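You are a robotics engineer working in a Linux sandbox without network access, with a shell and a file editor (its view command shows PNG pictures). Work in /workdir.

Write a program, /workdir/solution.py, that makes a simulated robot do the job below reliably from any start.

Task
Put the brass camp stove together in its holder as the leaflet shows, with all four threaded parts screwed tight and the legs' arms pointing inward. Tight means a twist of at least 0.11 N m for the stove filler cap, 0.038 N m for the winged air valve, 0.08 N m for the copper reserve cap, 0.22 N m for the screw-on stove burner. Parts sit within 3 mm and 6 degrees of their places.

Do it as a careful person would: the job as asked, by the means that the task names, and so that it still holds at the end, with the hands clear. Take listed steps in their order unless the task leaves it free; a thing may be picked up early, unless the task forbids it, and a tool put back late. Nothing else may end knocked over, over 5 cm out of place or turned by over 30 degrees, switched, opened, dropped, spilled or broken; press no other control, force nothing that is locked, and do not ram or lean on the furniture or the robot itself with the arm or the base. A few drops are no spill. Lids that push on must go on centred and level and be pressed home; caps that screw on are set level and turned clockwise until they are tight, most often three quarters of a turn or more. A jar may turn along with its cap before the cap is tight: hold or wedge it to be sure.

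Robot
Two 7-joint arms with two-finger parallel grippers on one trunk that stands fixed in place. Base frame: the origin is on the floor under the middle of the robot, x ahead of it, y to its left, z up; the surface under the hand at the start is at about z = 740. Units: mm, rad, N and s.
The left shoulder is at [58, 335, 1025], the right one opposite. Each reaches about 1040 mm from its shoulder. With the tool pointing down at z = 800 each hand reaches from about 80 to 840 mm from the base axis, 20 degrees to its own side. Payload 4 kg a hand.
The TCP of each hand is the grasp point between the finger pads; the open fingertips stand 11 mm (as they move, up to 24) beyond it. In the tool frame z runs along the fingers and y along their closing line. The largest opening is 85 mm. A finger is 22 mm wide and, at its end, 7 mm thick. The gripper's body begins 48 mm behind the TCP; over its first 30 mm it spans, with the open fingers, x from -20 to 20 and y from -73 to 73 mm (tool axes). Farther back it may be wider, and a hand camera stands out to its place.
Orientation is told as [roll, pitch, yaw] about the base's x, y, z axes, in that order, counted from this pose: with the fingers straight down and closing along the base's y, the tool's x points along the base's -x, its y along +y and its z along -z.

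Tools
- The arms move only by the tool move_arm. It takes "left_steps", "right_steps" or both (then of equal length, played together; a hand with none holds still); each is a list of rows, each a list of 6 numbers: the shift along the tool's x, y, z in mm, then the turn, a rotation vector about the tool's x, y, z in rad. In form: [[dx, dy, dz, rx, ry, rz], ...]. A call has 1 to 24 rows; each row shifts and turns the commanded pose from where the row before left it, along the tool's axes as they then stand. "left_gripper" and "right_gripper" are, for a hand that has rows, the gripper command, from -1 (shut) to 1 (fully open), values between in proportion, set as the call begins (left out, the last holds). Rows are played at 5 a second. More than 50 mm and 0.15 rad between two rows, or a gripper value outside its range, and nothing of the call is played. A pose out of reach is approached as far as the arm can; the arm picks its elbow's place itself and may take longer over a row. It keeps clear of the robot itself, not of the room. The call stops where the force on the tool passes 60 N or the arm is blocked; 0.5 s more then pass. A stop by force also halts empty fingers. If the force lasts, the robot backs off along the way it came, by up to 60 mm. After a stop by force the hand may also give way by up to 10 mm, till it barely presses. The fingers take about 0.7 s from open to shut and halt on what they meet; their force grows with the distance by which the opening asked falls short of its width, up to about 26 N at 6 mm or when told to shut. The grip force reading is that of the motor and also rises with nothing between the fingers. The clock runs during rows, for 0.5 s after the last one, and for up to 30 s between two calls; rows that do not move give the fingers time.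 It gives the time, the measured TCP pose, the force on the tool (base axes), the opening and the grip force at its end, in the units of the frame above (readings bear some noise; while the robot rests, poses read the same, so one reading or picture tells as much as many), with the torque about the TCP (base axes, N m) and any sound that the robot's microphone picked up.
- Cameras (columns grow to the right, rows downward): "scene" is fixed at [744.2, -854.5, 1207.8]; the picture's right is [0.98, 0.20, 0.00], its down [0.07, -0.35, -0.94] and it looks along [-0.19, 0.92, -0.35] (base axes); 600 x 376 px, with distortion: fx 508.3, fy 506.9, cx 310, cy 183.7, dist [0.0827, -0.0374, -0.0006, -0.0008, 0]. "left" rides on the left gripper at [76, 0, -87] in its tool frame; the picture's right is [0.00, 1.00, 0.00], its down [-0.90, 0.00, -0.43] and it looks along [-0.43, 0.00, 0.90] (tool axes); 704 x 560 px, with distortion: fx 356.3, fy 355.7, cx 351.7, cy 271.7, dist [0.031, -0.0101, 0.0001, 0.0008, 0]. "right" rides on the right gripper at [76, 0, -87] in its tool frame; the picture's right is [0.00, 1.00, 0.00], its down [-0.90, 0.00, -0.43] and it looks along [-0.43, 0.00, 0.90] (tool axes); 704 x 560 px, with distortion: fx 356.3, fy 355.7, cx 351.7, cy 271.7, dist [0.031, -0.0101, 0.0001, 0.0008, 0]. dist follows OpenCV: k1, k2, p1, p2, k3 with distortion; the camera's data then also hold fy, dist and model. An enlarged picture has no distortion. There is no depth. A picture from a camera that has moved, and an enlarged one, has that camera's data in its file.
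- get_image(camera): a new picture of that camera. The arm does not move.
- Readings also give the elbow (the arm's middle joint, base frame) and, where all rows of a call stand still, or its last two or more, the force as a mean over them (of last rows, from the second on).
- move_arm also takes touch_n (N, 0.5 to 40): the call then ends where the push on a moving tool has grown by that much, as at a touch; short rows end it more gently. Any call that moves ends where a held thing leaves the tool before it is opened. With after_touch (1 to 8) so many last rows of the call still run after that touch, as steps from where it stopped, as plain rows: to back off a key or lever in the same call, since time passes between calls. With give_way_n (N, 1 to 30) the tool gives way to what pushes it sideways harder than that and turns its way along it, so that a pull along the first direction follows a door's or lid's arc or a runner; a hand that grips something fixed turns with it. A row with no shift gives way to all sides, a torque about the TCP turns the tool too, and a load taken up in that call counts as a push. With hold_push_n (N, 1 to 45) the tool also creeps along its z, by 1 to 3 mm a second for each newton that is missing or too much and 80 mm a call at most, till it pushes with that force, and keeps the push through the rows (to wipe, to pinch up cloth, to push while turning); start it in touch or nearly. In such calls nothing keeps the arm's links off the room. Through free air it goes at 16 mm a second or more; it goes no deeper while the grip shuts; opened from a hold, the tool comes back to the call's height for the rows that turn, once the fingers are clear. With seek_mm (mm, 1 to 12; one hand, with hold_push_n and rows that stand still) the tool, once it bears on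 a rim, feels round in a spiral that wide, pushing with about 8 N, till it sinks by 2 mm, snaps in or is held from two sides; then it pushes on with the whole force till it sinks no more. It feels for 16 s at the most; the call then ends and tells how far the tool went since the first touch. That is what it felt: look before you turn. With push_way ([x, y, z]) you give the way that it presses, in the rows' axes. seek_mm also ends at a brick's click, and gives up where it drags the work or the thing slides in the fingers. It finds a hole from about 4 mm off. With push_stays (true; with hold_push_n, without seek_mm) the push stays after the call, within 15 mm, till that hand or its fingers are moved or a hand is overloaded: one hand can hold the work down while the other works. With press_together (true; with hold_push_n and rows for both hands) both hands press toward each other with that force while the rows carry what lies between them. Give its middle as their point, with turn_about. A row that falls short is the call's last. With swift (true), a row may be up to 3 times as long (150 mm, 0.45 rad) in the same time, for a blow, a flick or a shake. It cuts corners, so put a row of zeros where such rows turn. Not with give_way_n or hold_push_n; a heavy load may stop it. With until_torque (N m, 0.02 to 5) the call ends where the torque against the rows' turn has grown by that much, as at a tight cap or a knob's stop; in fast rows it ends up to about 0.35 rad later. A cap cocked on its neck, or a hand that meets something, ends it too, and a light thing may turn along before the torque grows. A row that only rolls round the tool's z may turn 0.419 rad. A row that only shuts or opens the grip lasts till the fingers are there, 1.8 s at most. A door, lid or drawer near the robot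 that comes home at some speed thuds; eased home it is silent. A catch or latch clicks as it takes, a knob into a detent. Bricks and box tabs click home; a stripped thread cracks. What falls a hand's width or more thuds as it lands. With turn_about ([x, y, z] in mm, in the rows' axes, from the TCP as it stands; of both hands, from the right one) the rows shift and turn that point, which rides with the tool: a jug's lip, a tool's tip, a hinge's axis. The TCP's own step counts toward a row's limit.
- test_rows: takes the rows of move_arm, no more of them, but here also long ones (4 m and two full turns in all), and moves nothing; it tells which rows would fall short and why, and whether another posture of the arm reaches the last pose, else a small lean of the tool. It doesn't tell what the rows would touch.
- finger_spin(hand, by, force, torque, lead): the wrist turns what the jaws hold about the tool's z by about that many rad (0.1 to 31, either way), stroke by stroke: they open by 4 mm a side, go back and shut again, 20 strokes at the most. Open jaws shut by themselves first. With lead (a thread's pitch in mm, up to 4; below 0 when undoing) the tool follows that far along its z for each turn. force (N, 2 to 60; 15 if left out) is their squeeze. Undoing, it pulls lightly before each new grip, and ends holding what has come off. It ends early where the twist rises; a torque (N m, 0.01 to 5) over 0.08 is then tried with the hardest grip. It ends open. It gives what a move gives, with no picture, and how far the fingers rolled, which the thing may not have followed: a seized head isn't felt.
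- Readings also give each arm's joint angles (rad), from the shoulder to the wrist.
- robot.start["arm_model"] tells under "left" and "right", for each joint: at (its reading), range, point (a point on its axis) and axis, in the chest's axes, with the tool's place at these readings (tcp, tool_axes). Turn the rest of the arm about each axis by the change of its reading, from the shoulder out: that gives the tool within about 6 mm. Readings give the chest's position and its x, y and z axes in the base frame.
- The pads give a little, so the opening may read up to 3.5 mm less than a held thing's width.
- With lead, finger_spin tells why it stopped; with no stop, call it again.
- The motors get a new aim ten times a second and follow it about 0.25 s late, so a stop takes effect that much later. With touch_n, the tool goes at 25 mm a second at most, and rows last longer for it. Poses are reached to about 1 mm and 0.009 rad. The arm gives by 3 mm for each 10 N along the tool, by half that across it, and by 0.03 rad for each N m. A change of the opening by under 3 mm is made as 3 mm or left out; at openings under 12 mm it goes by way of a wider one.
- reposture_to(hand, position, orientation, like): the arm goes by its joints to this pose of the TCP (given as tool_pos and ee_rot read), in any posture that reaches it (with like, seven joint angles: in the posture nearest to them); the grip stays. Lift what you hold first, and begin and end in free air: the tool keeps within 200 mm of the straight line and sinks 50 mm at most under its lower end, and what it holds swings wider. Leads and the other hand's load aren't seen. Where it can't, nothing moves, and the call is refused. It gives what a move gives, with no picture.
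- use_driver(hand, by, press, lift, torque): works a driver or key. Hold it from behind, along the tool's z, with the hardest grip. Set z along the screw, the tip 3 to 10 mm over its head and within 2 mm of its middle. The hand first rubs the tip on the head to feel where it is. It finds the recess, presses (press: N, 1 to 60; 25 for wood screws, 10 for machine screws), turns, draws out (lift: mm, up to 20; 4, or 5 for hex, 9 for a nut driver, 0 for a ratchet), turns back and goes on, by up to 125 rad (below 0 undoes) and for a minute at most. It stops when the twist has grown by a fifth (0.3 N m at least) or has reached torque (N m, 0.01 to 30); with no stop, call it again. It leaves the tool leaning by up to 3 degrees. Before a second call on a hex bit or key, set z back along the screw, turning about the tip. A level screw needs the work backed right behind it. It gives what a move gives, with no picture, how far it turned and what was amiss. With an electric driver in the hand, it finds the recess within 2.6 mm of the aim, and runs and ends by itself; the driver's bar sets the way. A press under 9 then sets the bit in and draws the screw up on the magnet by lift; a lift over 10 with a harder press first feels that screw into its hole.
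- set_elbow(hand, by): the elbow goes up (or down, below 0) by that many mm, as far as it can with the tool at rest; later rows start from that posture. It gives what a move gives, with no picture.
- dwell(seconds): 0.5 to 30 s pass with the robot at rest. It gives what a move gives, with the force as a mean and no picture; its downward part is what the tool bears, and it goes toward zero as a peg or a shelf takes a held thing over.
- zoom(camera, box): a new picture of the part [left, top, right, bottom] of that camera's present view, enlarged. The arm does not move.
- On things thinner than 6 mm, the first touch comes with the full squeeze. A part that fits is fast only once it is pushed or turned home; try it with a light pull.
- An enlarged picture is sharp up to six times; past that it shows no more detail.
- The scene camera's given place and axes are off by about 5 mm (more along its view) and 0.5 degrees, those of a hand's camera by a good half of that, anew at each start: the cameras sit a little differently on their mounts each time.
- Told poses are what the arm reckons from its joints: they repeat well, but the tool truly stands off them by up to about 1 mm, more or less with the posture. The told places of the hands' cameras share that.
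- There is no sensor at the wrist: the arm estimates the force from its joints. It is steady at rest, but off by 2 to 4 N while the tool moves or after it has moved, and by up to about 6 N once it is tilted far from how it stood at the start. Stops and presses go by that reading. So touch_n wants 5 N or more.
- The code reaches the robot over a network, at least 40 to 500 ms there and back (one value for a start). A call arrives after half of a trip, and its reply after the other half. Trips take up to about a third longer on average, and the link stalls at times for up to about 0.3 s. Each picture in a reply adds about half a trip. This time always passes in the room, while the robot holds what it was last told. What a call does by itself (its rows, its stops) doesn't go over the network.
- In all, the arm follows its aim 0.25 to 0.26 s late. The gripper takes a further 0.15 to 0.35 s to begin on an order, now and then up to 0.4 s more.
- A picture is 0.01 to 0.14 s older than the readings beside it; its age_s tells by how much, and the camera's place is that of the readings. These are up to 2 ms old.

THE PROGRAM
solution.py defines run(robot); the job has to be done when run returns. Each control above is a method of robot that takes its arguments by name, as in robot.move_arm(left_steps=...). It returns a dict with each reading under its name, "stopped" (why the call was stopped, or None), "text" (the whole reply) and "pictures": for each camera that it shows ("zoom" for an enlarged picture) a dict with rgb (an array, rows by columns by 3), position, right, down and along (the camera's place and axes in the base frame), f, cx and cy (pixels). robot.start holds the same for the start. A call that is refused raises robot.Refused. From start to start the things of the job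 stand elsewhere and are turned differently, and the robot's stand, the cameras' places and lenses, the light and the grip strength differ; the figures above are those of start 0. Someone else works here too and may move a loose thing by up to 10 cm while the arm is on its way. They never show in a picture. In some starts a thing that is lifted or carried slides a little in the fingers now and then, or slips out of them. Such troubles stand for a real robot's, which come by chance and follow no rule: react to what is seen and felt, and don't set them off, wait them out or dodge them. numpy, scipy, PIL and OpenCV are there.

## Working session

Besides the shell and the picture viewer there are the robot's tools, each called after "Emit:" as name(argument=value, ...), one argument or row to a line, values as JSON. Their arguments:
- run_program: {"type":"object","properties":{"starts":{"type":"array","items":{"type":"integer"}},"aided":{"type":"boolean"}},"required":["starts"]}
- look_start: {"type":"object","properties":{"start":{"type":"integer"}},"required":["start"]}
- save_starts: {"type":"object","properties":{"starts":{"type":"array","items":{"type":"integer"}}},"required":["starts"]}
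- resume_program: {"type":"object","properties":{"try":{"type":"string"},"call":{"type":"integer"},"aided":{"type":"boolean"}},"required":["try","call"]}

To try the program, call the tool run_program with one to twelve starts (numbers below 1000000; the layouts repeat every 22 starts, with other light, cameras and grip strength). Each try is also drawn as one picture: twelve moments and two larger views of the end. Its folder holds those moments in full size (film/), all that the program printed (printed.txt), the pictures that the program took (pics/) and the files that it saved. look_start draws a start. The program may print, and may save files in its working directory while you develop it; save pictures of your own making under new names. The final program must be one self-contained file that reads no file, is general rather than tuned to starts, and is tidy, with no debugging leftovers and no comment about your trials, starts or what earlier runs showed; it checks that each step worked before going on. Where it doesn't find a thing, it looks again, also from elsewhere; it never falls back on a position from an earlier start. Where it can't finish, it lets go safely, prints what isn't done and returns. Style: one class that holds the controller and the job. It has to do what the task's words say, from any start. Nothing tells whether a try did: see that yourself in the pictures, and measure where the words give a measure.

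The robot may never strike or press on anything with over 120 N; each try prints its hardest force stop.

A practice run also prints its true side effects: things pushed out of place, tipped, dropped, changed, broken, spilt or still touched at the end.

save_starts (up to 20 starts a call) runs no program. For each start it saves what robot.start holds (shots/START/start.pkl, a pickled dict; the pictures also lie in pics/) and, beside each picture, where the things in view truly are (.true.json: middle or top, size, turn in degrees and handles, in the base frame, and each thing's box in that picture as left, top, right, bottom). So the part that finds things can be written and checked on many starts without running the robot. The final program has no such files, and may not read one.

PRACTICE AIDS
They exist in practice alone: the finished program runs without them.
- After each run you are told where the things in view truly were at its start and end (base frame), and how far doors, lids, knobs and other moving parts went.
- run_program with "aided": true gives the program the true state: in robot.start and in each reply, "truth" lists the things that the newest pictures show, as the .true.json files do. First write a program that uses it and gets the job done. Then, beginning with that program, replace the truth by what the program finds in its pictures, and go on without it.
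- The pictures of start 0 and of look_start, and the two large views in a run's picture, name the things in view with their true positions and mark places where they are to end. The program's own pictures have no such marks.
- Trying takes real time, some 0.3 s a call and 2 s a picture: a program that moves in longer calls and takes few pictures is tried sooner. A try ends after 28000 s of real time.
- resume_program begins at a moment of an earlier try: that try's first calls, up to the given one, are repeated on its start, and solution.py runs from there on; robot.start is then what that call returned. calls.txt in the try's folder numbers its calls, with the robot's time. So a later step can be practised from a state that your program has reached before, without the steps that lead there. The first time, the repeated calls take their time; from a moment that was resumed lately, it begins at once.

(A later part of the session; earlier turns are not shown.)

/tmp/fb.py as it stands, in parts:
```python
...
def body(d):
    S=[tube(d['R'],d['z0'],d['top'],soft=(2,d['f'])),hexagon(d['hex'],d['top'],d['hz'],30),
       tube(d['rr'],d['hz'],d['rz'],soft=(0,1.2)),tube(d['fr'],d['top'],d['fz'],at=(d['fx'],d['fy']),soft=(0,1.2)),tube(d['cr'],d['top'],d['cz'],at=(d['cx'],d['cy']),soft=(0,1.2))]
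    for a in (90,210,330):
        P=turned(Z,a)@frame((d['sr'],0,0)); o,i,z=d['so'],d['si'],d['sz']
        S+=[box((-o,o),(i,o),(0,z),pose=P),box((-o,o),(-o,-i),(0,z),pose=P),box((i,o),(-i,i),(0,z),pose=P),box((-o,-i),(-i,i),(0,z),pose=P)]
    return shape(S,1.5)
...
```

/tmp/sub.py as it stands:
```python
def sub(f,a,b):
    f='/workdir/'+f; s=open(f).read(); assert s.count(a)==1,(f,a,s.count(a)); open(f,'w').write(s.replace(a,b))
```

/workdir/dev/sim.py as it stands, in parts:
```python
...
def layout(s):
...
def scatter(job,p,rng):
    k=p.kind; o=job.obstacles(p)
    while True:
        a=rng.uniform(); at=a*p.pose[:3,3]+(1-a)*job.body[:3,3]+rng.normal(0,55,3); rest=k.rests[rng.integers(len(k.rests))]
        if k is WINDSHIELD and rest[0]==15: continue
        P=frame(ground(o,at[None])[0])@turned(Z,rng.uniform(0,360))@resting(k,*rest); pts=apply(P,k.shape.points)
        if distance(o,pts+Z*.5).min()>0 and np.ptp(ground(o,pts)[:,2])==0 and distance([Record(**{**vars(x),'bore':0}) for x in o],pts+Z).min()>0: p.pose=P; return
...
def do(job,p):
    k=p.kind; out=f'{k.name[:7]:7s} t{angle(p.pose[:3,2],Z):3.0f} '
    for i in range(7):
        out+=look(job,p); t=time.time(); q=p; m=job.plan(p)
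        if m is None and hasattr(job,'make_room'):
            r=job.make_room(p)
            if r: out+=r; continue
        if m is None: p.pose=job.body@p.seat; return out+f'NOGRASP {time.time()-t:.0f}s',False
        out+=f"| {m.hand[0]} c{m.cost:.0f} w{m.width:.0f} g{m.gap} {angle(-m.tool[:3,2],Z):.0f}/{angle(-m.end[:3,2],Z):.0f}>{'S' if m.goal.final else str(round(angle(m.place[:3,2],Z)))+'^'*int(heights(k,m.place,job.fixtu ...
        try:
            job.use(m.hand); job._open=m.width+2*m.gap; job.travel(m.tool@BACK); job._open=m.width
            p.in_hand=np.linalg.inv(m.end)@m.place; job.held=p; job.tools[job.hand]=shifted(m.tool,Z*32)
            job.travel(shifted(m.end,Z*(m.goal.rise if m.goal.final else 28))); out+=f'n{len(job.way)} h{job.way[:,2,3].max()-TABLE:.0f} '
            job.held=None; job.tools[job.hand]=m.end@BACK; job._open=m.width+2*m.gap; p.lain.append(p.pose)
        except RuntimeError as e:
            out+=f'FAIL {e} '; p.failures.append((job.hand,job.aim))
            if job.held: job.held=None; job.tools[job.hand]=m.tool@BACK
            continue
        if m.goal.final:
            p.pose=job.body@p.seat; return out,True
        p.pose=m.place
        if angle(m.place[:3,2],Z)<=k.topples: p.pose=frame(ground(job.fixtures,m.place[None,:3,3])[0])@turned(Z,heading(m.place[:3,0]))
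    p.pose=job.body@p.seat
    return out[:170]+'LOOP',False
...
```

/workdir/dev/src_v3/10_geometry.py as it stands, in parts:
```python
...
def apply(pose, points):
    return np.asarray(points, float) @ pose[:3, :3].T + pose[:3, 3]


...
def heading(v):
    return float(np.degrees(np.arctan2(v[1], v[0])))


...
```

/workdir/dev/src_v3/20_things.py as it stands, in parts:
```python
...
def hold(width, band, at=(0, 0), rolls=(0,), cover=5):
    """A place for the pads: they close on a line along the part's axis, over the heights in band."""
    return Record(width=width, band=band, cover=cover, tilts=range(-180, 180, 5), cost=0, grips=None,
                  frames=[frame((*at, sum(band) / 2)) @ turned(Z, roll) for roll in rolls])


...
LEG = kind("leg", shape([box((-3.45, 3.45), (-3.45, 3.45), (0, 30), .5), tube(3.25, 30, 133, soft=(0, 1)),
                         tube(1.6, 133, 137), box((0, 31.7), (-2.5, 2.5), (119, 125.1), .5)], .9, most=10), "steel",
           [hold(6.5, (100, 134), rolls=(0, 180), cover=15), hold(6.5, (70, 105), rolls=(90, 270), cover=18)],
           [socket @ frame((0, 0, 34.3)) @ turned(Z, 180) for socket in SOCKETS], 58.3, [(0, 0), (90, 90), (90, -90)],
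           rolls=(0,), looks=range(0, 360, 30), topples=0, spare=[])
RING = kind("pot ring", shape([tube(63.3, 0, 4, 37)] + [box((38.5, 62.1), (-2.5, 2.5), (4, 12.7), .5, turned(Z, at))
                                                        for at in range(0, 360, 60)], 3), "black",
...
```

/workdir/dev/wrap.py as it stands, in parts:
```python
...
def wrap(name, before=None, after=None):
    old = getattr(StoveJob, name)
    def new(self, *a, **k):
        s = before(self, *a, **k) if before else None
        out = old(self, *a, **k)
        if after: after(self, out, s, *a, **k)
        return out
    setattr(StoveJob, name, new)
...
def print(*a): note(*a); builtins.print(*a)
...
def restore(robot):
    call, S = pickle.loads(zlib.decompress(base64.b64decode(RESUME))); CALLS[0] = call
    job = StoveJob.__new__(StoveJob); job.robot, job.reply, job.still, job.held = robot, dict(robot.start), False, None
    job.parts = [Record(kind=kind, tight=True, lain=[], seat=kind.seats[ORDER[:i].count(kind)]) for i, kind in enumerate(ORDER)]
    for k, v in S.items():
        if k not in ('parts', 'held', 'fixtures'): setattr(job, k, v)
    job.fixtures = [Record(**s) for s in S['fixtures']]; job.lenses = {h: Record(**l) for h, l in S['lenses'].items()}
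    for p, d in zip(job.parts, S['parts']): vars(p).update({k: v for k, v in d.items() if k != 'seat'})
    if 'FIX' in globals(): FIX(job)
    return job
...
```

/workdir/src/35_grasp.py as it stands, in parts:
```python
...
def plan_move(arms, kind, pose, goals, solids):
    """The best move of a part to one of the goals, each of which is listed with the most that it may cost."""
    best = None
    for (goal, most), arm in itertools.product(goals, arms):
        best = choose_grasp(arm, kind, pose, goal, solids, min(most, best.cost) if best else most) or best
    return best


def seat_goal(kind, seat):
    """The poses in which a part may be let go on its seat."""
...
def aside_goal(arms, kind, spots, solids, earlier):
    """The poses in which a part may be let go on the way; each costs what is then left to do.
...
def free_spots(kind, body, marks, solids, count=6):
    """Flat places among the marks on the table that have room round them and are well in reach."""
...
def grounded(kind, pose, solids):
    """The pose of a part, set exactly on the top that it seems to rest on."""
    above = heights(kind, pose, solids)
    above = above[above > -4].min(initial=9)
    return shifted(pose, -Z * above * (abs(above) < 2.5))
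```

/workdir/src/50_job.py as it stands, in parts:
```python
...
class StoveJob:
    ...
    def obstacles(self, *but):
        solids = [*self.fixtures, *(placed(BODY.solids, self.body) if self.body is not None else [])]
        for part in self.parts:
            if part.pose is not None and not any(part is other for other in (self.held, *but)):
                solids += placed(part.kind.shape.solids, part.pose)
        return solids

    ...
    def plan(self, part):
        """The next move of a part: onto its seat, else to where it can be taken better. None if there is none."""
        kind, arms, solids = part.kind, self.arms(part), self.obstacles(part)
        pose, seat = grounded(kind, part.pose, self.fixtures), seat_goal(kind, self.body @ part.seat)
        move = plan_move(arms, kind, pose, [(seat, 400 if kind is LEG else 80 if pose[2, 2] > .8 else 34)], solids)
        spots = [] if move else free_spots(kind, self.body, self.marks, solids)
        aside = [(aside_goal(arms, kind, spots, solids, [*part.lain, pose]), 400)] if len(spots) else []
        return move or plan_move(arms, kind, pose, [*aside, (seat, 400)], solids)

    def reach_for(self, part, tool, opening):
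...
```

```bash
sleep 570; cat /tmp/simA.txt /tmp/simB.txt | cut -c1-200
```

```text
0 air val t113 | l c112 w13 g6 18/19>114 15s n18 h139 | r c79 w25 g6 54/52>8^ 11s n18 h91 | r c13 w25 g6 0/0>S 1s n12 h150 
0 burner  t 72 | r c37 w38 g6 32/40>0 12s n11 h89 | r c16 w38 g6 0/0>S 0s n14 h201 
0 inner f t 91 | r c105 w20 g6 24/25>90 13s n19 h88 | r c48 w20 g6 45/34>11 9s n15 h81 | r c12 w20 g6 0/0>S 1s n13 h200 
0 outer f t 89 | r c109 w30 g6 31/30>90 15s n23 h106 | r c47 w30 g6 40/50>0 11s n15 h84 | r c11 w30 g6 0/0>S 1s n14 h201 
0 total 124s routes 8s rows 918
1 reserve t 88 | l c59 w23 g6 27/54>11 10s n22 h101 | r c13 w23 g6 0/0>S 0s n18 h162 
1 air val t115 | r c115 w13 g6 25/24>114 9s n16 h94 | r c77 w25 g6 59/48>8^ 9s n18 h102 | r c14 w25 g6 0/0>S 0s n13 h156 
1 burner  t 71 | r c40 w38 g6 16/55>0 11s n13 h99 | r c16 w38 g6 0/0>S 0s n15 h189 
1 outer f t 90 | r c43 w30 g6 40/39>11 10s n50 h94 | r c11 w30 g6 0/0>S 1s n16 h200 
1 total 65s routes 10s rows 830
2 air val t114 | r c108 w25 g6 1/1>114 7s n9 h76 | r c76 w25 g6 59/48>8^ 9s n23 h90 | r c13 w25 g6 0/0>S 0s n12 h150 
2 total 27s routes 5s rows 753
3 air val t114 | r c70 w25 g6 44/63>8^ 9s n43 h102 | r c13 w25 g6 0/0>S 0s n15 h150 
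3 burner  t 63 | r c106 w38 g6 14/58>8 18s n21 h149 | r c16 w38 g6 0/0>S 0s n14 h190 
3 total 40s routes 8s rows 689
4 air val t115 | r c111 w25 g6 5/6>114 7s n10 h77 | r c78 w25 g6 54/52>8^ 9s n16 h91 | r c14 w25 g6 0/0>S 0s n12 h150 
4 burner  t 71 | r c112 w38 g6 29/60>0 9s n24 h99 | r c25 w38 g6 5/5>S 1s n15 h203 
4 total 38s routes 5s rows 758
5 air val t104 | r c122 w13 g6 28/16>114 12s n21 h95 | r c77 w25 g6 59/48>8^ 8s n27 h126 | r c14 w25 g6 0/0>S 0s n13 h156 
5 burner  t 71 | l c73 w38 g6 29/43>2^ 7s n28 h201 | l c17 w38 g6 0/0>S 0s n17 h208 
5 total 39s routes 8s rows 751
6 air val t114 | r c109 w25 g6 24/67>23^ 8s n17 h85 | r c13 w25 g6 0/0>S 0s n14 h150 
6 burner  t110 | r c51 w38 g6 45/65>0 7s n21 h139 | r c18 w38 g6 0/0>S 0s n15 h189 
6 total 30s routes 9s rows 760
7 reserve t  0 | r c49 w23 g6 45/34>11 11s n21 h121 | l c21 w23 g6 0/0>S 0s n18 h157 
7 air val t115 | r c76 w25 g6 40/68>8^ 11s n16 h84 | r c22 w25 g6 5/5>S 0s n14 h150 
7 burner  t 71 | r c37 w38 g6 36/35>0 12s n14 h100 | l c32 w38 g6 5/5>S 1s n14 h189 
7 outer f t  1 | r c50 w30 g6 51/39>11 10s n21 h106 | l c28 w30 g6 5/5>S 0s n15 h200 
7 total 61s routes 11s rows 864
8 air val t113 | r c110 w25 g6 2/1>114 7s n13 h82 | r c75 w25 g6 59/48>8^ 9s n17 h90 | r c14 w25 g6 0/0>S 0s n15 h150 
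8 burner  t 73 | r c56 w38 g3 44/30>0 11s n30 h137 | r c18 w38 g6 0/0>S 0s n15 h198 
8 total 46s routes 12s rows 744
9 air val t114 | r c80 w25 g3 39/68>8^ 10s n18 h84 | r c16 w25 g6 0/0>S 0s n12 h150 
9 burner  t 73 | l c46 w38 g6 18/55>0 9s n12 h99 | l c16 w38 g6 0/0>S 0s n14 h189 
9 total 28s routes 3s rows 647
13:1 leg     t 90 | r c112 w6 g6 0/0>90 2s n30 h212 | r c132 w6 g6 0/0>90 2s n17 h79 | r c156 w6 g6 0/0>90 2s n9 h69 | r c177 w6 g6 0/0>90 2s n22 h81 | r c202 w6 g6 0/0>90 2s LOOP
13:1 leg     t 90 | l c111 w6 g6 0/0>90 1s n26 h165 | l c134 w6 g6 0/0>90 1s n25 h80 | l c155 w6 g6 0/0>90 1s n17 h80 | l c182 w6 g6 0/0>90 1s n14 h70 | l c211 w6 g6 0/0>90 2sLOOP
10 air val t114 | r c73 w25 g6 39/68>8^ 17s n18 h84 | r c13 w25 g6 0/0>S 0s n14 h150 
10 burner  t 71 | r c39 w38 g6 31/40>0 11s n14 h100 | r c16 w38 g6 0/0>S 0s n14 h194 
10 total 70s routes 9s rows 661
11 air val t113 | r c124 w13 g3 9/9>114 11s n14 h115 | r c77 w25 g6 59/48>8^ 9s n19 h90 | r c14 w25 g6 0/0>S 0s n11 h157 
11 burner  t 70 | r c43 w38 g6 40/30>0 7s n22 h118 | r c17 w38 g6 0/0>S 0s n13 h201 
11 total 43s routes 8s rows 733
12 air val t115 | r c111 w25 g6 0/1>114 10s n23 h96 | r c76 w25 g6 59/48>8^ 9s n23 h90 | r c13 w25 g6 0/0>S 0s n12 h150 
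12 burner  t 71 | r c37 w38 g6 31/40>0 10s n11 h100 | r c16 w38 g6 0/0>S 0s n15 h192 
12 total 41s routes 5s rows 692
13 air val t113 | r c87 w25 g6 28/63>23^ 8s n18 h86 | r c13 w25 g6 0/0>S 0s n14 h150 
13 spirit  t  1 | r c23 w48 g3 1/0>S 2s n18 h174 
13 burner  t 73 | r c69 w38 g6 28/68>2 6s n22 h109 | r c16 w38 g6 0/0>S 0s n14 h198 
13 total 35s routes 13s rows 702
14 reserve t 89 | r c74 w23 g6 1/56>34 13s n12 h77 | r c13 w23 g6 0/0>S 0s n17 h161 
14 air val t114 | r c73 w25 g6 44/63>8^ 8s n44 h109 | r c13 w25 g6 0/0>S 0s n11 h154 
14 burner  t 71 | r c37 w38 g6 36/35>0 6s n11 h100 | r c16 w38 g6 0/0>S 0s n14 h203 
14 total 40s routes 5s rows 636
15 air val t115 | l c96 w25 g3 25/67>23^ 8s n26 h157 | r c13 w25 g6 0/0>S 0s n11 h153 
15 burner  t 71 | r c52 w38 g6 1/68>2 7s n13 h97 | r c20 w38 g6 0/0>S 0s n16 h192 
15 total 26s routes 5s rows 691
16 air val t116 | l c111 w25 g6 6/4>114 6s n20 h123 | r c78 w25 g6 54/52>8^ 10s n45 h91 | r c14 w25 g6 0/0>S 0s n17 h159 
16 burner  t 71 | r c45 w38 g6 6/65>0 9s n13 h109 | r c16 w38 g6 0/0>S 0s n16 h189 
16 total 44s routes 13s rows 780
17 air val t114 | r c69 w25 g6 54/52>8^ 8s n15 h91 | r c14 w25 g6 0/0>S 0s n12 h155 
17 burner  t 73 | r c38 w38 g6 33/40>0 8s n22 h112 | r c16 w38 g6 0/0>S 0s n15 h189 
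17 total 25s routes 4s rows 589
18 air val t115 | l c109 w25 g6 0/1>114 6s n20 h121 | r c87 w25 g6 54/52>8^ 7s n18 h91 | r c14 w25 g6 0/0>S 0s n12 h150 
18 burner  t 73 | l c60 w38 g6 26/50>0 5s n19 h113 | l c16 w38 g6 0/0>S 0s n14 h199 
18 total 35s routes 13s rows 727
19 air val t114 | r c87 w25 g3 49/58>8^ 10s n41 h110 | r c13 w25 g6 0/0>S 0s n14 h150 
19 burner  t 72 | r c38 w38 g6 47/25>0 6s n11 h102 | r c16 w38 g6 0/0>S 0s n14 h201 
19 total 30s routes 7s rows 639
0:2 leg     t 90 NOGRASP 0s
0:2 leg     t 90 NOGRASP 1s
0:2 total 115s routes 22s rows 990
```

```bash
cd /workdir; ps aux | grep sim.py | grep -v grep | wc -l; grep ":" /tmp/simA.txt /tmp/simB.txt | grep -E "txt:[0-9]+:[0-9]" | sed 's/.tmp.sim..txt.//' | cut -c1-200
```

```text
0
13:1 leg     t 90 | r c112 w6 g6 0/0>90 2s n30 h212 | r c132 w6 g6 0/0>90 2s n17 h79 | r c156 w6 g6 0/0>90 2s n9 h69 | r c177 w6 g6 0/0>90 2s n22 h81 | r c202 w6 g6 0/0>90 2s LOOP
13:1 leg     t 90 | l c111 w6 g6 0/0>90 1s n26 h165 | l c134 w6 g6 0/0>90 1s n25 h80 | l c155 w6 g6 0/0>90 1s n17 h80 | l c182 w6 g6 0/0>90 1s n14 h70 | l c211 w6 g6 0/0>90 2sLOOP
13:1 total 110s routes 11s rows 1432
15:1 leg     t 90 | r c131 w6 g3 5/5>90 2s FAIL no way loaded | r c128 w6 g3 5/5>90 2s FAIL no way loaded | r c133 w6 g3 5/5>90 2s FAIL no way loaded | r c147 w6 g6 0/0>90 2s LOOP
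15:1 leg     t 90 NOGRASP 1s
15:1 total 151s routes 107s rows 918
16:1 air val t  0 NOGRASP 17s
16:1 leg     t 90 NOGRASP 3s
16:1 total 102s routes 32s rows 890
18:1 total 78s routes 7s rows 1030
2:1 filler  t 90 NOGRASP 19s
2:1 leg     t 90 NOGRASP 1s
2:1 leg     t 90 | l c123 w6 g3 0/0>90 4s n20 h93 | l c130 w6 g6 0/0>90 1s n19 h81 | l c155 w6 g6 0/0>90 1s n9 h69 | l c175 w6 g6 0/0>90 1s n19 h70 | l c200 w6 g6 0/0>90 1s nLOOP
2:1 total 115s routes 9s rows 1034
0:2 leg     t 90 NOGRASP 0s
0:2 leg     t 90 NOGRASP 1s
0:2 total 115s routes 22s rows 990
3:2 windshi t  0 NOGRASP 73s
3:2 leg     t 90 | l c112 w6 g6 0/0>90 2s n23 h150 | l c130 w6 g6 0/0>90 1s n17 h70 | l c151 w6 g6 0/0>90 1s n14 h70 | l c175 w6 g6 0/0>90 1s n22 h70 | l c198 w6 g6 0/0>90 1sLOOP
3:2 total 160s routes 16s rows 1261
4:2 total 102s routes 16s rows 1225
6:2 reserve t  0 NOGRASP 31s
6:2 leg     t 90 | l c112 w6 g6 0/0>90 2s n21 h70 | l c129 w6 g6 0/0>90 2s n9 h69 | l c149 w6 g6 0/0>90 2s n12 h80 | l c171 w6 g6 0/0>90 2s n12 h80 | l c194 w6 g6 0/0>90 2s nLOOP
6:2 total 153s routes 11s rows 1384
9:2 leg     t 90 | l c116 w6 g6 0/0>90 2s n25 h129 | l c129 w6 g6 0/0>90 3s n19 h80 | l c150 w6 g6 0/0>90 2s n12 h70 | l c181 w6 g6 0/0>90 4s n17 h70 | l c221 w6 g6 0/0>90 2sLOOP
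9:2 leg     t 90 NOGRASP 4s
9:2 total 100s routes 7s rows 1159
```

```bash
cd /workdir; export OMP_NUM_THREADS=1 OPENBLAS_NUM_THREADS=1; python - <<'EOF'
exec(open('/tmp/sub.py').read())
f='src/50_job.py'
sub(f,'''        """The next move of a part: onto its seat, else to where it can be taken better. None if there is none."""
        kind, arms, solids = part.kind, self.arms(part), self.obstacles(part)
        pose, seat = grounded(kind, part.pose, self.fixtures), seat_goal(kind, self.body @ part.seat)
        move = plan_move(arms, kind, pose, [(seat, 400 if kind is LEG else 80 if pose[2, 2] > .8 else 34)], solids)
        spots = [] if move else free_spots(kind, self.body, self.marks, solids)
        aside = [(aside_goal(arms, kind, spots, solids, [*part.lain, pose]), 400)] if len(spots) else []
        return move or plan_move(arms, kind, pose, [*aside, (seat, 400)], solids)
''','''        """The next move of a part: onto a free seat of its kind, else to where it can be taken better, else None."""
        kind, arms, solids = part.kind, self.arms(part), self.obstacles(part)
        pose = grounded(kind, part.pose, self.fixtures)
        most = 400 if kind is LEG else 80 if pose[2, 2] > .8 else 34
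        for other in (each for each in self.parts if each.kind is kind and not each.done):
            seat = seat_goal(kind, self.body @ other.seat)
            move = plan_move(arms, kind, pose, [(seat, most)], solids)
            if move:
                part.seat, other.seat = other.seat, part.seat
                return move
        spots = free_spots(kind, self.body, self.marks, solids)
        aside = [(aside_goal(arms, kind, spots, solids, [*part.lain, pose]), 400)] if len(spots) else []
        return plan_move(arms, kind, pose, aside + [(seat, 400)] * (most < 400), solids)
''')
sub('src/20_things.py','''rolls=(0,), looks=range(0, 360, 30), topples=0, spare=[])''','''rolls=(0,), looks=range(0, 360, 30), topples=0,
           spare=[hold(6.5, (low, low + 40), rolls=(90, 270), cover=18) for low in (32, 55, 80)])''')
sub('dev/sim.py','''p.pose=job.body@p.seat; return out,True''','''p.pose=job.body@p.seat; p.done=True; return out,True''')
sub('dev/wrap.py',"vars(p).update({k: v for k, v in d.items() if k != 'seat'})","vars(p).update(d)")
EOF
cat > dev/simleg.py <<'EOF'
exec(open('/workdir/dev/sim.py').read().split("if __name__")[0])
def scatter_leg(job,p,rng):
    while True:
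        old=p.pose; scatter(job,p,rng)
        if p.pose[2,2]<.5: return
        p.pose=old
for a in sys.argv[1:]:
    s,seed=map(int,a.split(':')); job=layout(s); rng=np.random.default_rng([s,seed])
    for p in job.parts[:8]: p.pose=job.body@p.seat; p.done=True
    for p in job.parts[8:11]:
        scatter_leg(job,p,rng); at=p.pose; out,ok=do(job,p); p.done=True
        print(a,apply(at,Z*70).round(),round(heading(at[:3,2])),'+' if at[2,1]>0 else '-',out[12:150],ok,flush=True)
EOF
(python dev/simleg.py 0:1 1:1 2:1 3:1 4:1 > /tmp/simA.txt 2>&1 &) ; timeout 560 python dev/simleg.py 5:1 6:1 7:1 8:1 9:1 > /tmp/simB.txt 2>&1; sleep 10; cat /tmp/simA.txt /tmp/simB.txt
```

```text
0:1 [316.  58. 743.] -78 +  NOGRASP 8s False
0:1 [441. 130. 755.] -34 -  | r c200 w6 g6 0/90>S 1s n49 h248  True
0:1 [483. -63. 743.] -52 +  | r c185 w6 g6 5/85>S 2s n19 h213  True
1:1 [412. 186. 755.] 163 +  | l c110 w6 g6 0/0>90 14s n29 h211 | l c181 w6 g6 5/85>S 2s n18 h197  True
1:1 [434.   5. 743.] 3 -  | r c193 w6 g6 5/85>S 0s n50 h283  True
1:1 [444. 171. 755.] -135 -  | l c192 w6 g6 5/85>S 1s n79 h367  True
2:1 [240.  43. 743.] 171 -  | l c204 w6 g6 0/90>S 1s n85 h340  True
2:1 [425.  18. 755.] -176 -  | l c111 w6 g6 0/0>90 5s n25 h209 | r c189 w6 g6 5/85>S 1s n22 h229  True
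2:1 [ 507. -114.  743.] 159 -  | r c114 w6 g6 0/0>90 4s n7 h68 | r c130 w6 g6 0/0>90 5s n22 h70 | r c151 w6 g6 0/0>90 5s n9 h69 | r c187 w6 g6 0/0>90 6s n14 h70 | r c22 False
3:1 [465. -33. 743.] -34 -  | l c192 w6 g6 5/85>S 1s n111 h367  True
3:1 [463. 173. 755.] -149 +  NOGRASP 15s False
3:1 [400. -35. 743.] 179 +  | l c181 w6 g6 5/85>S 2s n37 h194  True
4:1 [484. 136. 755.] 71 -  | r c114 w6 g6 0/0>90 6s n29 h208 | r c180 w6 g6 5/85>S 1s n43 h263  True
4:1 [518. -81. 743.] -77 +  | l c189 w6 g6 5/85>S 2s n21 h216  True
4:1 [664.  56. 752.] -99 -  NOGRASP 3s False
5:1 [414. 129. 755.] 12 +  | r c183 w6 g6 5/85>S 6s n32 h302  True
5:1 [170. 101. 743.] -140 -  | r c118 w6 g6 0/0>90 12s n12 h70 | r c140 w6 g6 0/0>90 6s n23 h79 | r c196 w6 g6 0/0>90 6s n14 h80 | r c216 w6 g6 0/0>90 5s n25 h79 | r  False
5:1 [265.  47. 743.] -8 -  | r c119 w6 g6 0/0>90 4s n13 h68 | r c145 w6 g6 0/0>90 5s n19 h80 | r c175 w6 g6 0/0>90 8s n25 h79 | r c214 w6 g6 0/0>90 7s n12 h80 | r c False
6:1 [386. 189. 755.] 46 +  | l c116 w6 g6 5/5>90 8s n31 h211 | l c182 w6 g6 5/85>S 2s n18 h197  True
6:1 [451. -23. 743.] -102 +  | l c110 w6 g6 0/0>90 4s n12 h103 | l c130 w6 g6 0/0>90 4s n17 h82 | l c154 w6 g6 0/0>90 4s n19 h115 | l c173 w6 g6 0/0>90 4s n17 h79 | l False
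6:1 [546. -67. 743.] 60 +  | l c110 w6 g6 0/0>90 3s n16 h117 | l c129 w6 g6 0/0>90 3s n21 h139 | l c147 w6 g6 0/0>90 3s n7 h58 | l c171 w6 g6 0/0>90 4s n17 h81 | l  False
7:1 [441. 163. 743.] 38 +  NOGRASP 16s False
7:1 [511.  85. 755.] 77 +  | l c126 w6 g6 5/5>90 11s n51 h222 | l c188 w6 g6 5/85>S 3s n42 h418  True
7:1 [604. -48. 743.] 107 -  | r c189 w6 g6 5/85>S 1s n17 h199  True
8:1 [397. 179. 755.] 5 -  | l c115 w6 g6 5/5>90 8s n29 h211 | r c187 w6 g6 5/85>S 1s n42 h260  True
8:1 [378. 189. 755.] 49 +  | l c187 w6 g6 5/85>S 1s n27 h246  True
8:1 [359. -67. 743.] 151 -  | l c110 w6 g6 0/0>90 4s n21 h70 | l c129 w6 g6 0/0>90 3s n14 h70 | l c152 w6 g6 0/0>90 4s n12 h69 | l c176 w6 g6 0/0>90 4s n17 h70 | l c False
9:1 [593.  23. 743.] 150 -  | r c112 w6 g6 0/0>90 10s n26 h213 | r c179 w6 g6 5/85>S 2s n44 h263  True
9:1 [567.  46. 743.] 114 +  NOGRASP 12s False
9:1 [518. 218. 755.] -132 +  | l c180 w6 g6 5/85>S 2s n43 h258  True
```

```bash
cd /workdir; ls; wc -l src/*.py; cat build.sh; cat src/00_head.py src/10_geometry.py
```

```text
__pycache__
build.sh
dev
pics
runs
shots
solution.py
src
start0
    12 src/00_head.py
   219 src/10_geometry.py
   124 src/20_things.py
   238 src/30_arm.py
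   201 src/35_grasp.py
   463 src/40_vision.py
   648 src/50_job.py
  1905 total
#!/bin/sh
# build.sh [dev files...]
cd /workdir; cat src/[0-8]*.py "$@" > solution.py; python3 -m py_compile solution.py
"""Puts the brass camp stove together in the order of its leaflet."""

import itertools
from types import SimpleNamespace as Record

import cv2
import numpy as np
from scipy import optimize, sparse, spatial
from scipy.sparse import csgraph
from scipy.spatial.transform import Rotation

X, Y, Z = np.eye(3)


# ---------------------------------------------------------------- poses (4 x 4 matrices, mm)

def unit(v):
    v = np.asarray(v, float)
    return v / np.maximum(np.linalg.norm(v, axis=-1, keepdims=True), 1e-9)


def frame(at=(0, 0, 0), axes=None):
    pose = np.eye(4)
    pose[:3, 3] = at
    if axes is not None:
        pose[:3, :3] = axes
    return pose


def turned(axis, degrees):
    return frame(axes=Rotation.from_rotvec(np.multiply(axis, np.radians(degrees))).as_matrix())


def shifted(pose, by):
    return frame(by) @ pose


def apply(pose, points):
    return np.asarray(points, float) @ pose[:3, :3].T + pose[:3, 3]


def lattice(xs, ys, zs=(0,)):
    return np.array(list(itertools.product(xs, ys, zs)), float)


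def spread(reach, step):
    return np.arange(-round(reach / step), round(reach / step) + 1) * step


def circle(count):
    """So many level directions, evenly spaced."""
    at = np.linspace(0, 2 * np.pi, count, endpoint=False)
    return np.c_[np.cos(at), np.sin(at), 0 * at]


def angle(a, b):
    return float(np.degrees(np.arccos(np.clip(unit(a) @ unit(b), -1, 1))))


def heading(v):
    return float(np.degrees(np.arctan2(v[1], v[0])))


def plumb(pose, pivot=0):
    """The pose stood upright about the point at this height on its axis."""
    return frame(apply(pose, Z * pivot) - Z * pivot) @ turned(Z, heading(pose[:3, 0]))


def turn_between(a, b):
    """Rotation vector, in the axes of pose a, that turns it into pose b."""
    return Rotation.from_matrix(a[:3, :3].T @ b[:3, :3]).as_rotvec()


def gap_between(a, b):
    return np.linalg.norm(a[..., :3, 3] - b[..., :3, 3], axis=-1)


def turn_size(a, b):
    """The angle between poses, in rad."""
    return np.arccos(np.clip(((a[..., :3, :3] * b[..., :3, :3]).sum((-2, -1)) - 1) / 2, -1, 1))


def between(a, b, count):
    """Evenly spaced poses that lead from a to b in so many steps."""
    poses = np.tile(np.eye(4), (count + 1, 1, 1))
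    poses[:, :3, 3] = np.linspace(a[:3, 3], b[:3, 3], count + 1)
    poses[:, :3, :3] = a[:3, :3] @ Rotation.from_rotvec(np.linspace(0, turn_between(a, b), count + 1)).as_matrix()
    return poses


# ---------------------------------------------------------------- shapes made of tubes and prisms

def tube(radius, z0, z1, bore=0.0, at=(0, 0), soft=(0, 0), pose=np.eye(4)):
    """Round solid along z; soft holds the fillets of its lower and upper rim."""
    return Record(pose=pose @ frame((*at, 0)), radius=radius, bore=bore, z=(z0, z1), soft=soft, corners=None)


def prism(corners, z0, z1, soft=0.0, pose=np.eye(4)):
    """Convex polygon, its corners anticlockwise, drawn out along z."""
    corners = np.array(corners, float)
    middle = corners.mean(0)
    corners = corners - middle
    run = np.roll(corners, -1, 0) - corners
    walls = unit(np.c_[run[:, 1], -run[:, 0]])
    return Record(pose=pose @ frame((*middle, 0)), radius=np.linalg.norm(corners, axis=1).max(), bore=0.0,
                  z=(z0, z1), soft=(soft, soft), corners=corners, walls=walls, reach=(walls * corners).sum(1))


def box(x, y, z, soft=0.0, pose=np.eye(4)):
    (x0, x1), (y0, y1) = sorted(x), sorted(y)
    return prism([(x0, y0), (x1, y0), (x1, y1), (x0, y1)], *z, soft, pose)


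def hexagon(flats, z0, z1, first=0.0):
    at = np.radians(first + 60 * np.arange(6))
    return prism(np.c_[np.cos(at), np.sin(at)] * flats / np.sqrt(3), z0, z1)


def placed(solids, pose):
    return [Record(**{**vars(s), "pose": pose @ s.pose}) for s in solids]


def distance(solids, points):
    """Distance from each point to the nearest solid, below zero inside one."""
    least = np.full(points.shape[:-1], 1e3)
    for s in solids:
        p = (points - s.pose[:3, 3]) @ s.pose[:3, :3]
        if s.corners is None:
            r = np.hypot(p[..., 0], p[..., 1])
            side = np.maximum(r - s.radius, s.bore - r) if s.bore else r - s.radius
        else:
            side = (p[..., :2] @ s.walls.T - s.reach).max(-1)
        end = np.maximum(s.z[0] - p[..., 2], p[..., 2] - s.z[1])
        least = np.minimum(least, np.where((side > 0) & (end > 0), np.hypot(side, end), np.maximum(side, end)))
    return least


def ray_span(s, p, d, radius):
    """Where the rays p + t d enter and leave the endless column over a solid's outline."""
    if s.corners is None:
        a = (d[:, :2] ** 2).sum(1) + 1e-12
        b = (p[:, :2] * d[:, :2]).sum(1) / a
        root = b * b - ((p[:, :2] ** 2).sum(1) - radius ** 2) / a
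        half = np.sqrt(np.maximum(root, 0))
        return np.where(root > 0, -b - half, 1e9), np.where(root > 0, -b + half, 1e9)
    rate = d[:, :2] @ s.walls.T + 1e-12
    t = (s.reach - p[:, :2] @ s.walls.T) / rate
    return np.where(rate < 0, t, -1e9).max(1), np.where(rate > 0, t, 1e9).min(1)


def hidden(solids, points, eye):
    """Tells for each point whether a solid lies between it and the eye."""
    out = np.zeros(len(points), bool)
    length = np.linalg.norm(eye - points, axis=1)
    rays = (eye - points) / length[:, None]
    for s in solids:
        p, d = (points - s.pose[:3, 3]) @ s.pose[:3, :3], rays @ s.pose[:3, :3]
        t0, t1 = ((z - p[:, 2]) / (d[:, 2] + 1e-12) for z in s.z)
        enter, leave = ray_span(s, p, d, s.radius)
        enter = np.maximum(np.maximum(enter, np.minimum(t0, t1)), 0)
        leave = np.minimum(np.minimum(leave, np.maximum(t0, t1)), length)
        hit = leave > enter
        if s.bore:
            into, out_of = ray_span(s, p, d, s.bore)
            hit &= (enter < into) | (leave > out_of)
        out |= hit
    return out


def solid_edges(s, spacing, most):
    """Rows of point, normals of the two faces and fillet along the edges of one solid."""
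    rows = []
    ends = list(zip(s.z, (-Z, Z), s.soft))
    if s.corners is None:
        for radius, way in ((s.radius, 1), (s.bore, -1)):
            if radius:
                for out in circle(max(10, int(2 * np.pi * radius / spacing))):
                    rows += [(*(out * radius + z * Z), *(out * way), *up, soft * (way > 0)) for z, up, soft in ends]
    else:
        def along(a, b):
            count = int(np.clip(np.linalg.norm(np.subtract(b, a)) / spacing, 2, most))
            return np.linspace(a, b, 2 * count + 1)[1::2]
        for i, (corner, wall) in enumerate(zip(s.corners, s.walls)):
            rows += [(*corner, z[0], *wall, 0, *s.walls[i - 1], 0, s.soft[0]) for z in along(s.z[:1], s.z[1:])]
            for p in along(corner, s.corners[(i + 1) % len(s.corners)]):
                rows += [(*p, z, *wall, 0, *up, soft) for z, up, soft in ends]
    rows = np.array(rows)
    axes = s.pose[:3, :3].T
    return np.c_[apply(s.pose, rows[:, :3]), rows[:, 3:6] @ axes, rows[:, 6:9] @ axes, rows[:, 9]]


def shape(solids, spacing=2.0, plain=(), most=99):
    """A thing's solids with the edges that a camera can see; plain solids give no edges.

    Points lie on the edges at this spacing, but no more than most on a straight one.
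    """
    every = [*solids, *plain]
    edges = np.vstack([solid_edges(s, spacing, most) for s in solids])
    p, a, b = edges[:, :3], edges[:, 3:6], edges[:, 6:9]
    free = np.minimum(distance(every, p + .3 * a - .1 * b), distance(every, p + .3 * b - .1 * a)) > 0
    flanks = [(*apply(s.pose, z * Z), *s.pose[:3, 2], s.radius) for s in solids if s.corners is None
              for z in np.arange(s.z[0] + s.soft[0] + .6, s.z[1] - s.soft[1] - .3,
                                 max(spacing * .7, (s.z[1] - s.z[0]) / most / 3))]
    filling = np.random.default_rng(0).uniform(p.min(0), p.max(0), (9000, 3))
    return Record(solids=every, edges=edges[free], flanks=np.reshape(flanks, (-1, 7)), points=p, middle=p.mean(0),
                  core=filling[distance(every, filling) < 0][:40])


def outline(thing, pose, eye):
    """Points on the edges that show from the eye, and the direction across each edge."""
    eye = (eye - pose[:3, 3]) @ pose[:3, :3]
    p, a, b, soft = np.split(thing.edges, [3, 6, 9], axis=1)
    sight = unit(eye - p)
    front_a, front_b = (a * sight).sum(1), (b * sight).sum(1)
    across = unit(np.cross(np.cross(a, b), sight))
    across *= np.sign((across * (a + b)).sum(1, keepdims=True) + 1e-9)
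    border = front_a * front_b < 0
    keep = border | ((np.minimum(front_a, front_b) > .08) & (soft[:, 0] < .6))
    clear = p + .25 * (a + b)
    p = np.where(border[:, None], p + soft * (across - a - b), p)
    found = [(p[keep], across[keep], clear[keep])]
    centre, axis, radius = np.split(thing.flanks, [3, 6], axis=1)
    away = eye - centre - ((eye - centre) * axis).sum(1, keepdims=True) * axis
    share = radius / np.maximum(np.linalg.norm(away, axis=1, keepdims=True), 1e-6)
    keep = (share[:, 0] < .8) & (np.abs((unit(eye - centre) * axis).sum(1)) < .985)
    for side in (1, -1):
        out = unit(away) * share + side * np.cross(axis, unit(away)) * np.sqrt(np.maximum(1 - share ** 2, 0))
        found.append(((centre + radius * out)[keep], out[keep], (centre + (radius + .25) * out)[keep]))
    p, across, clear = (np.vstack(column) for column in zip(*found))
    seen = ~hidden(thing.solids, clear, eye)
    return apply(pose, p[seen]), across[seen] @ pose[:3, :3].T
```

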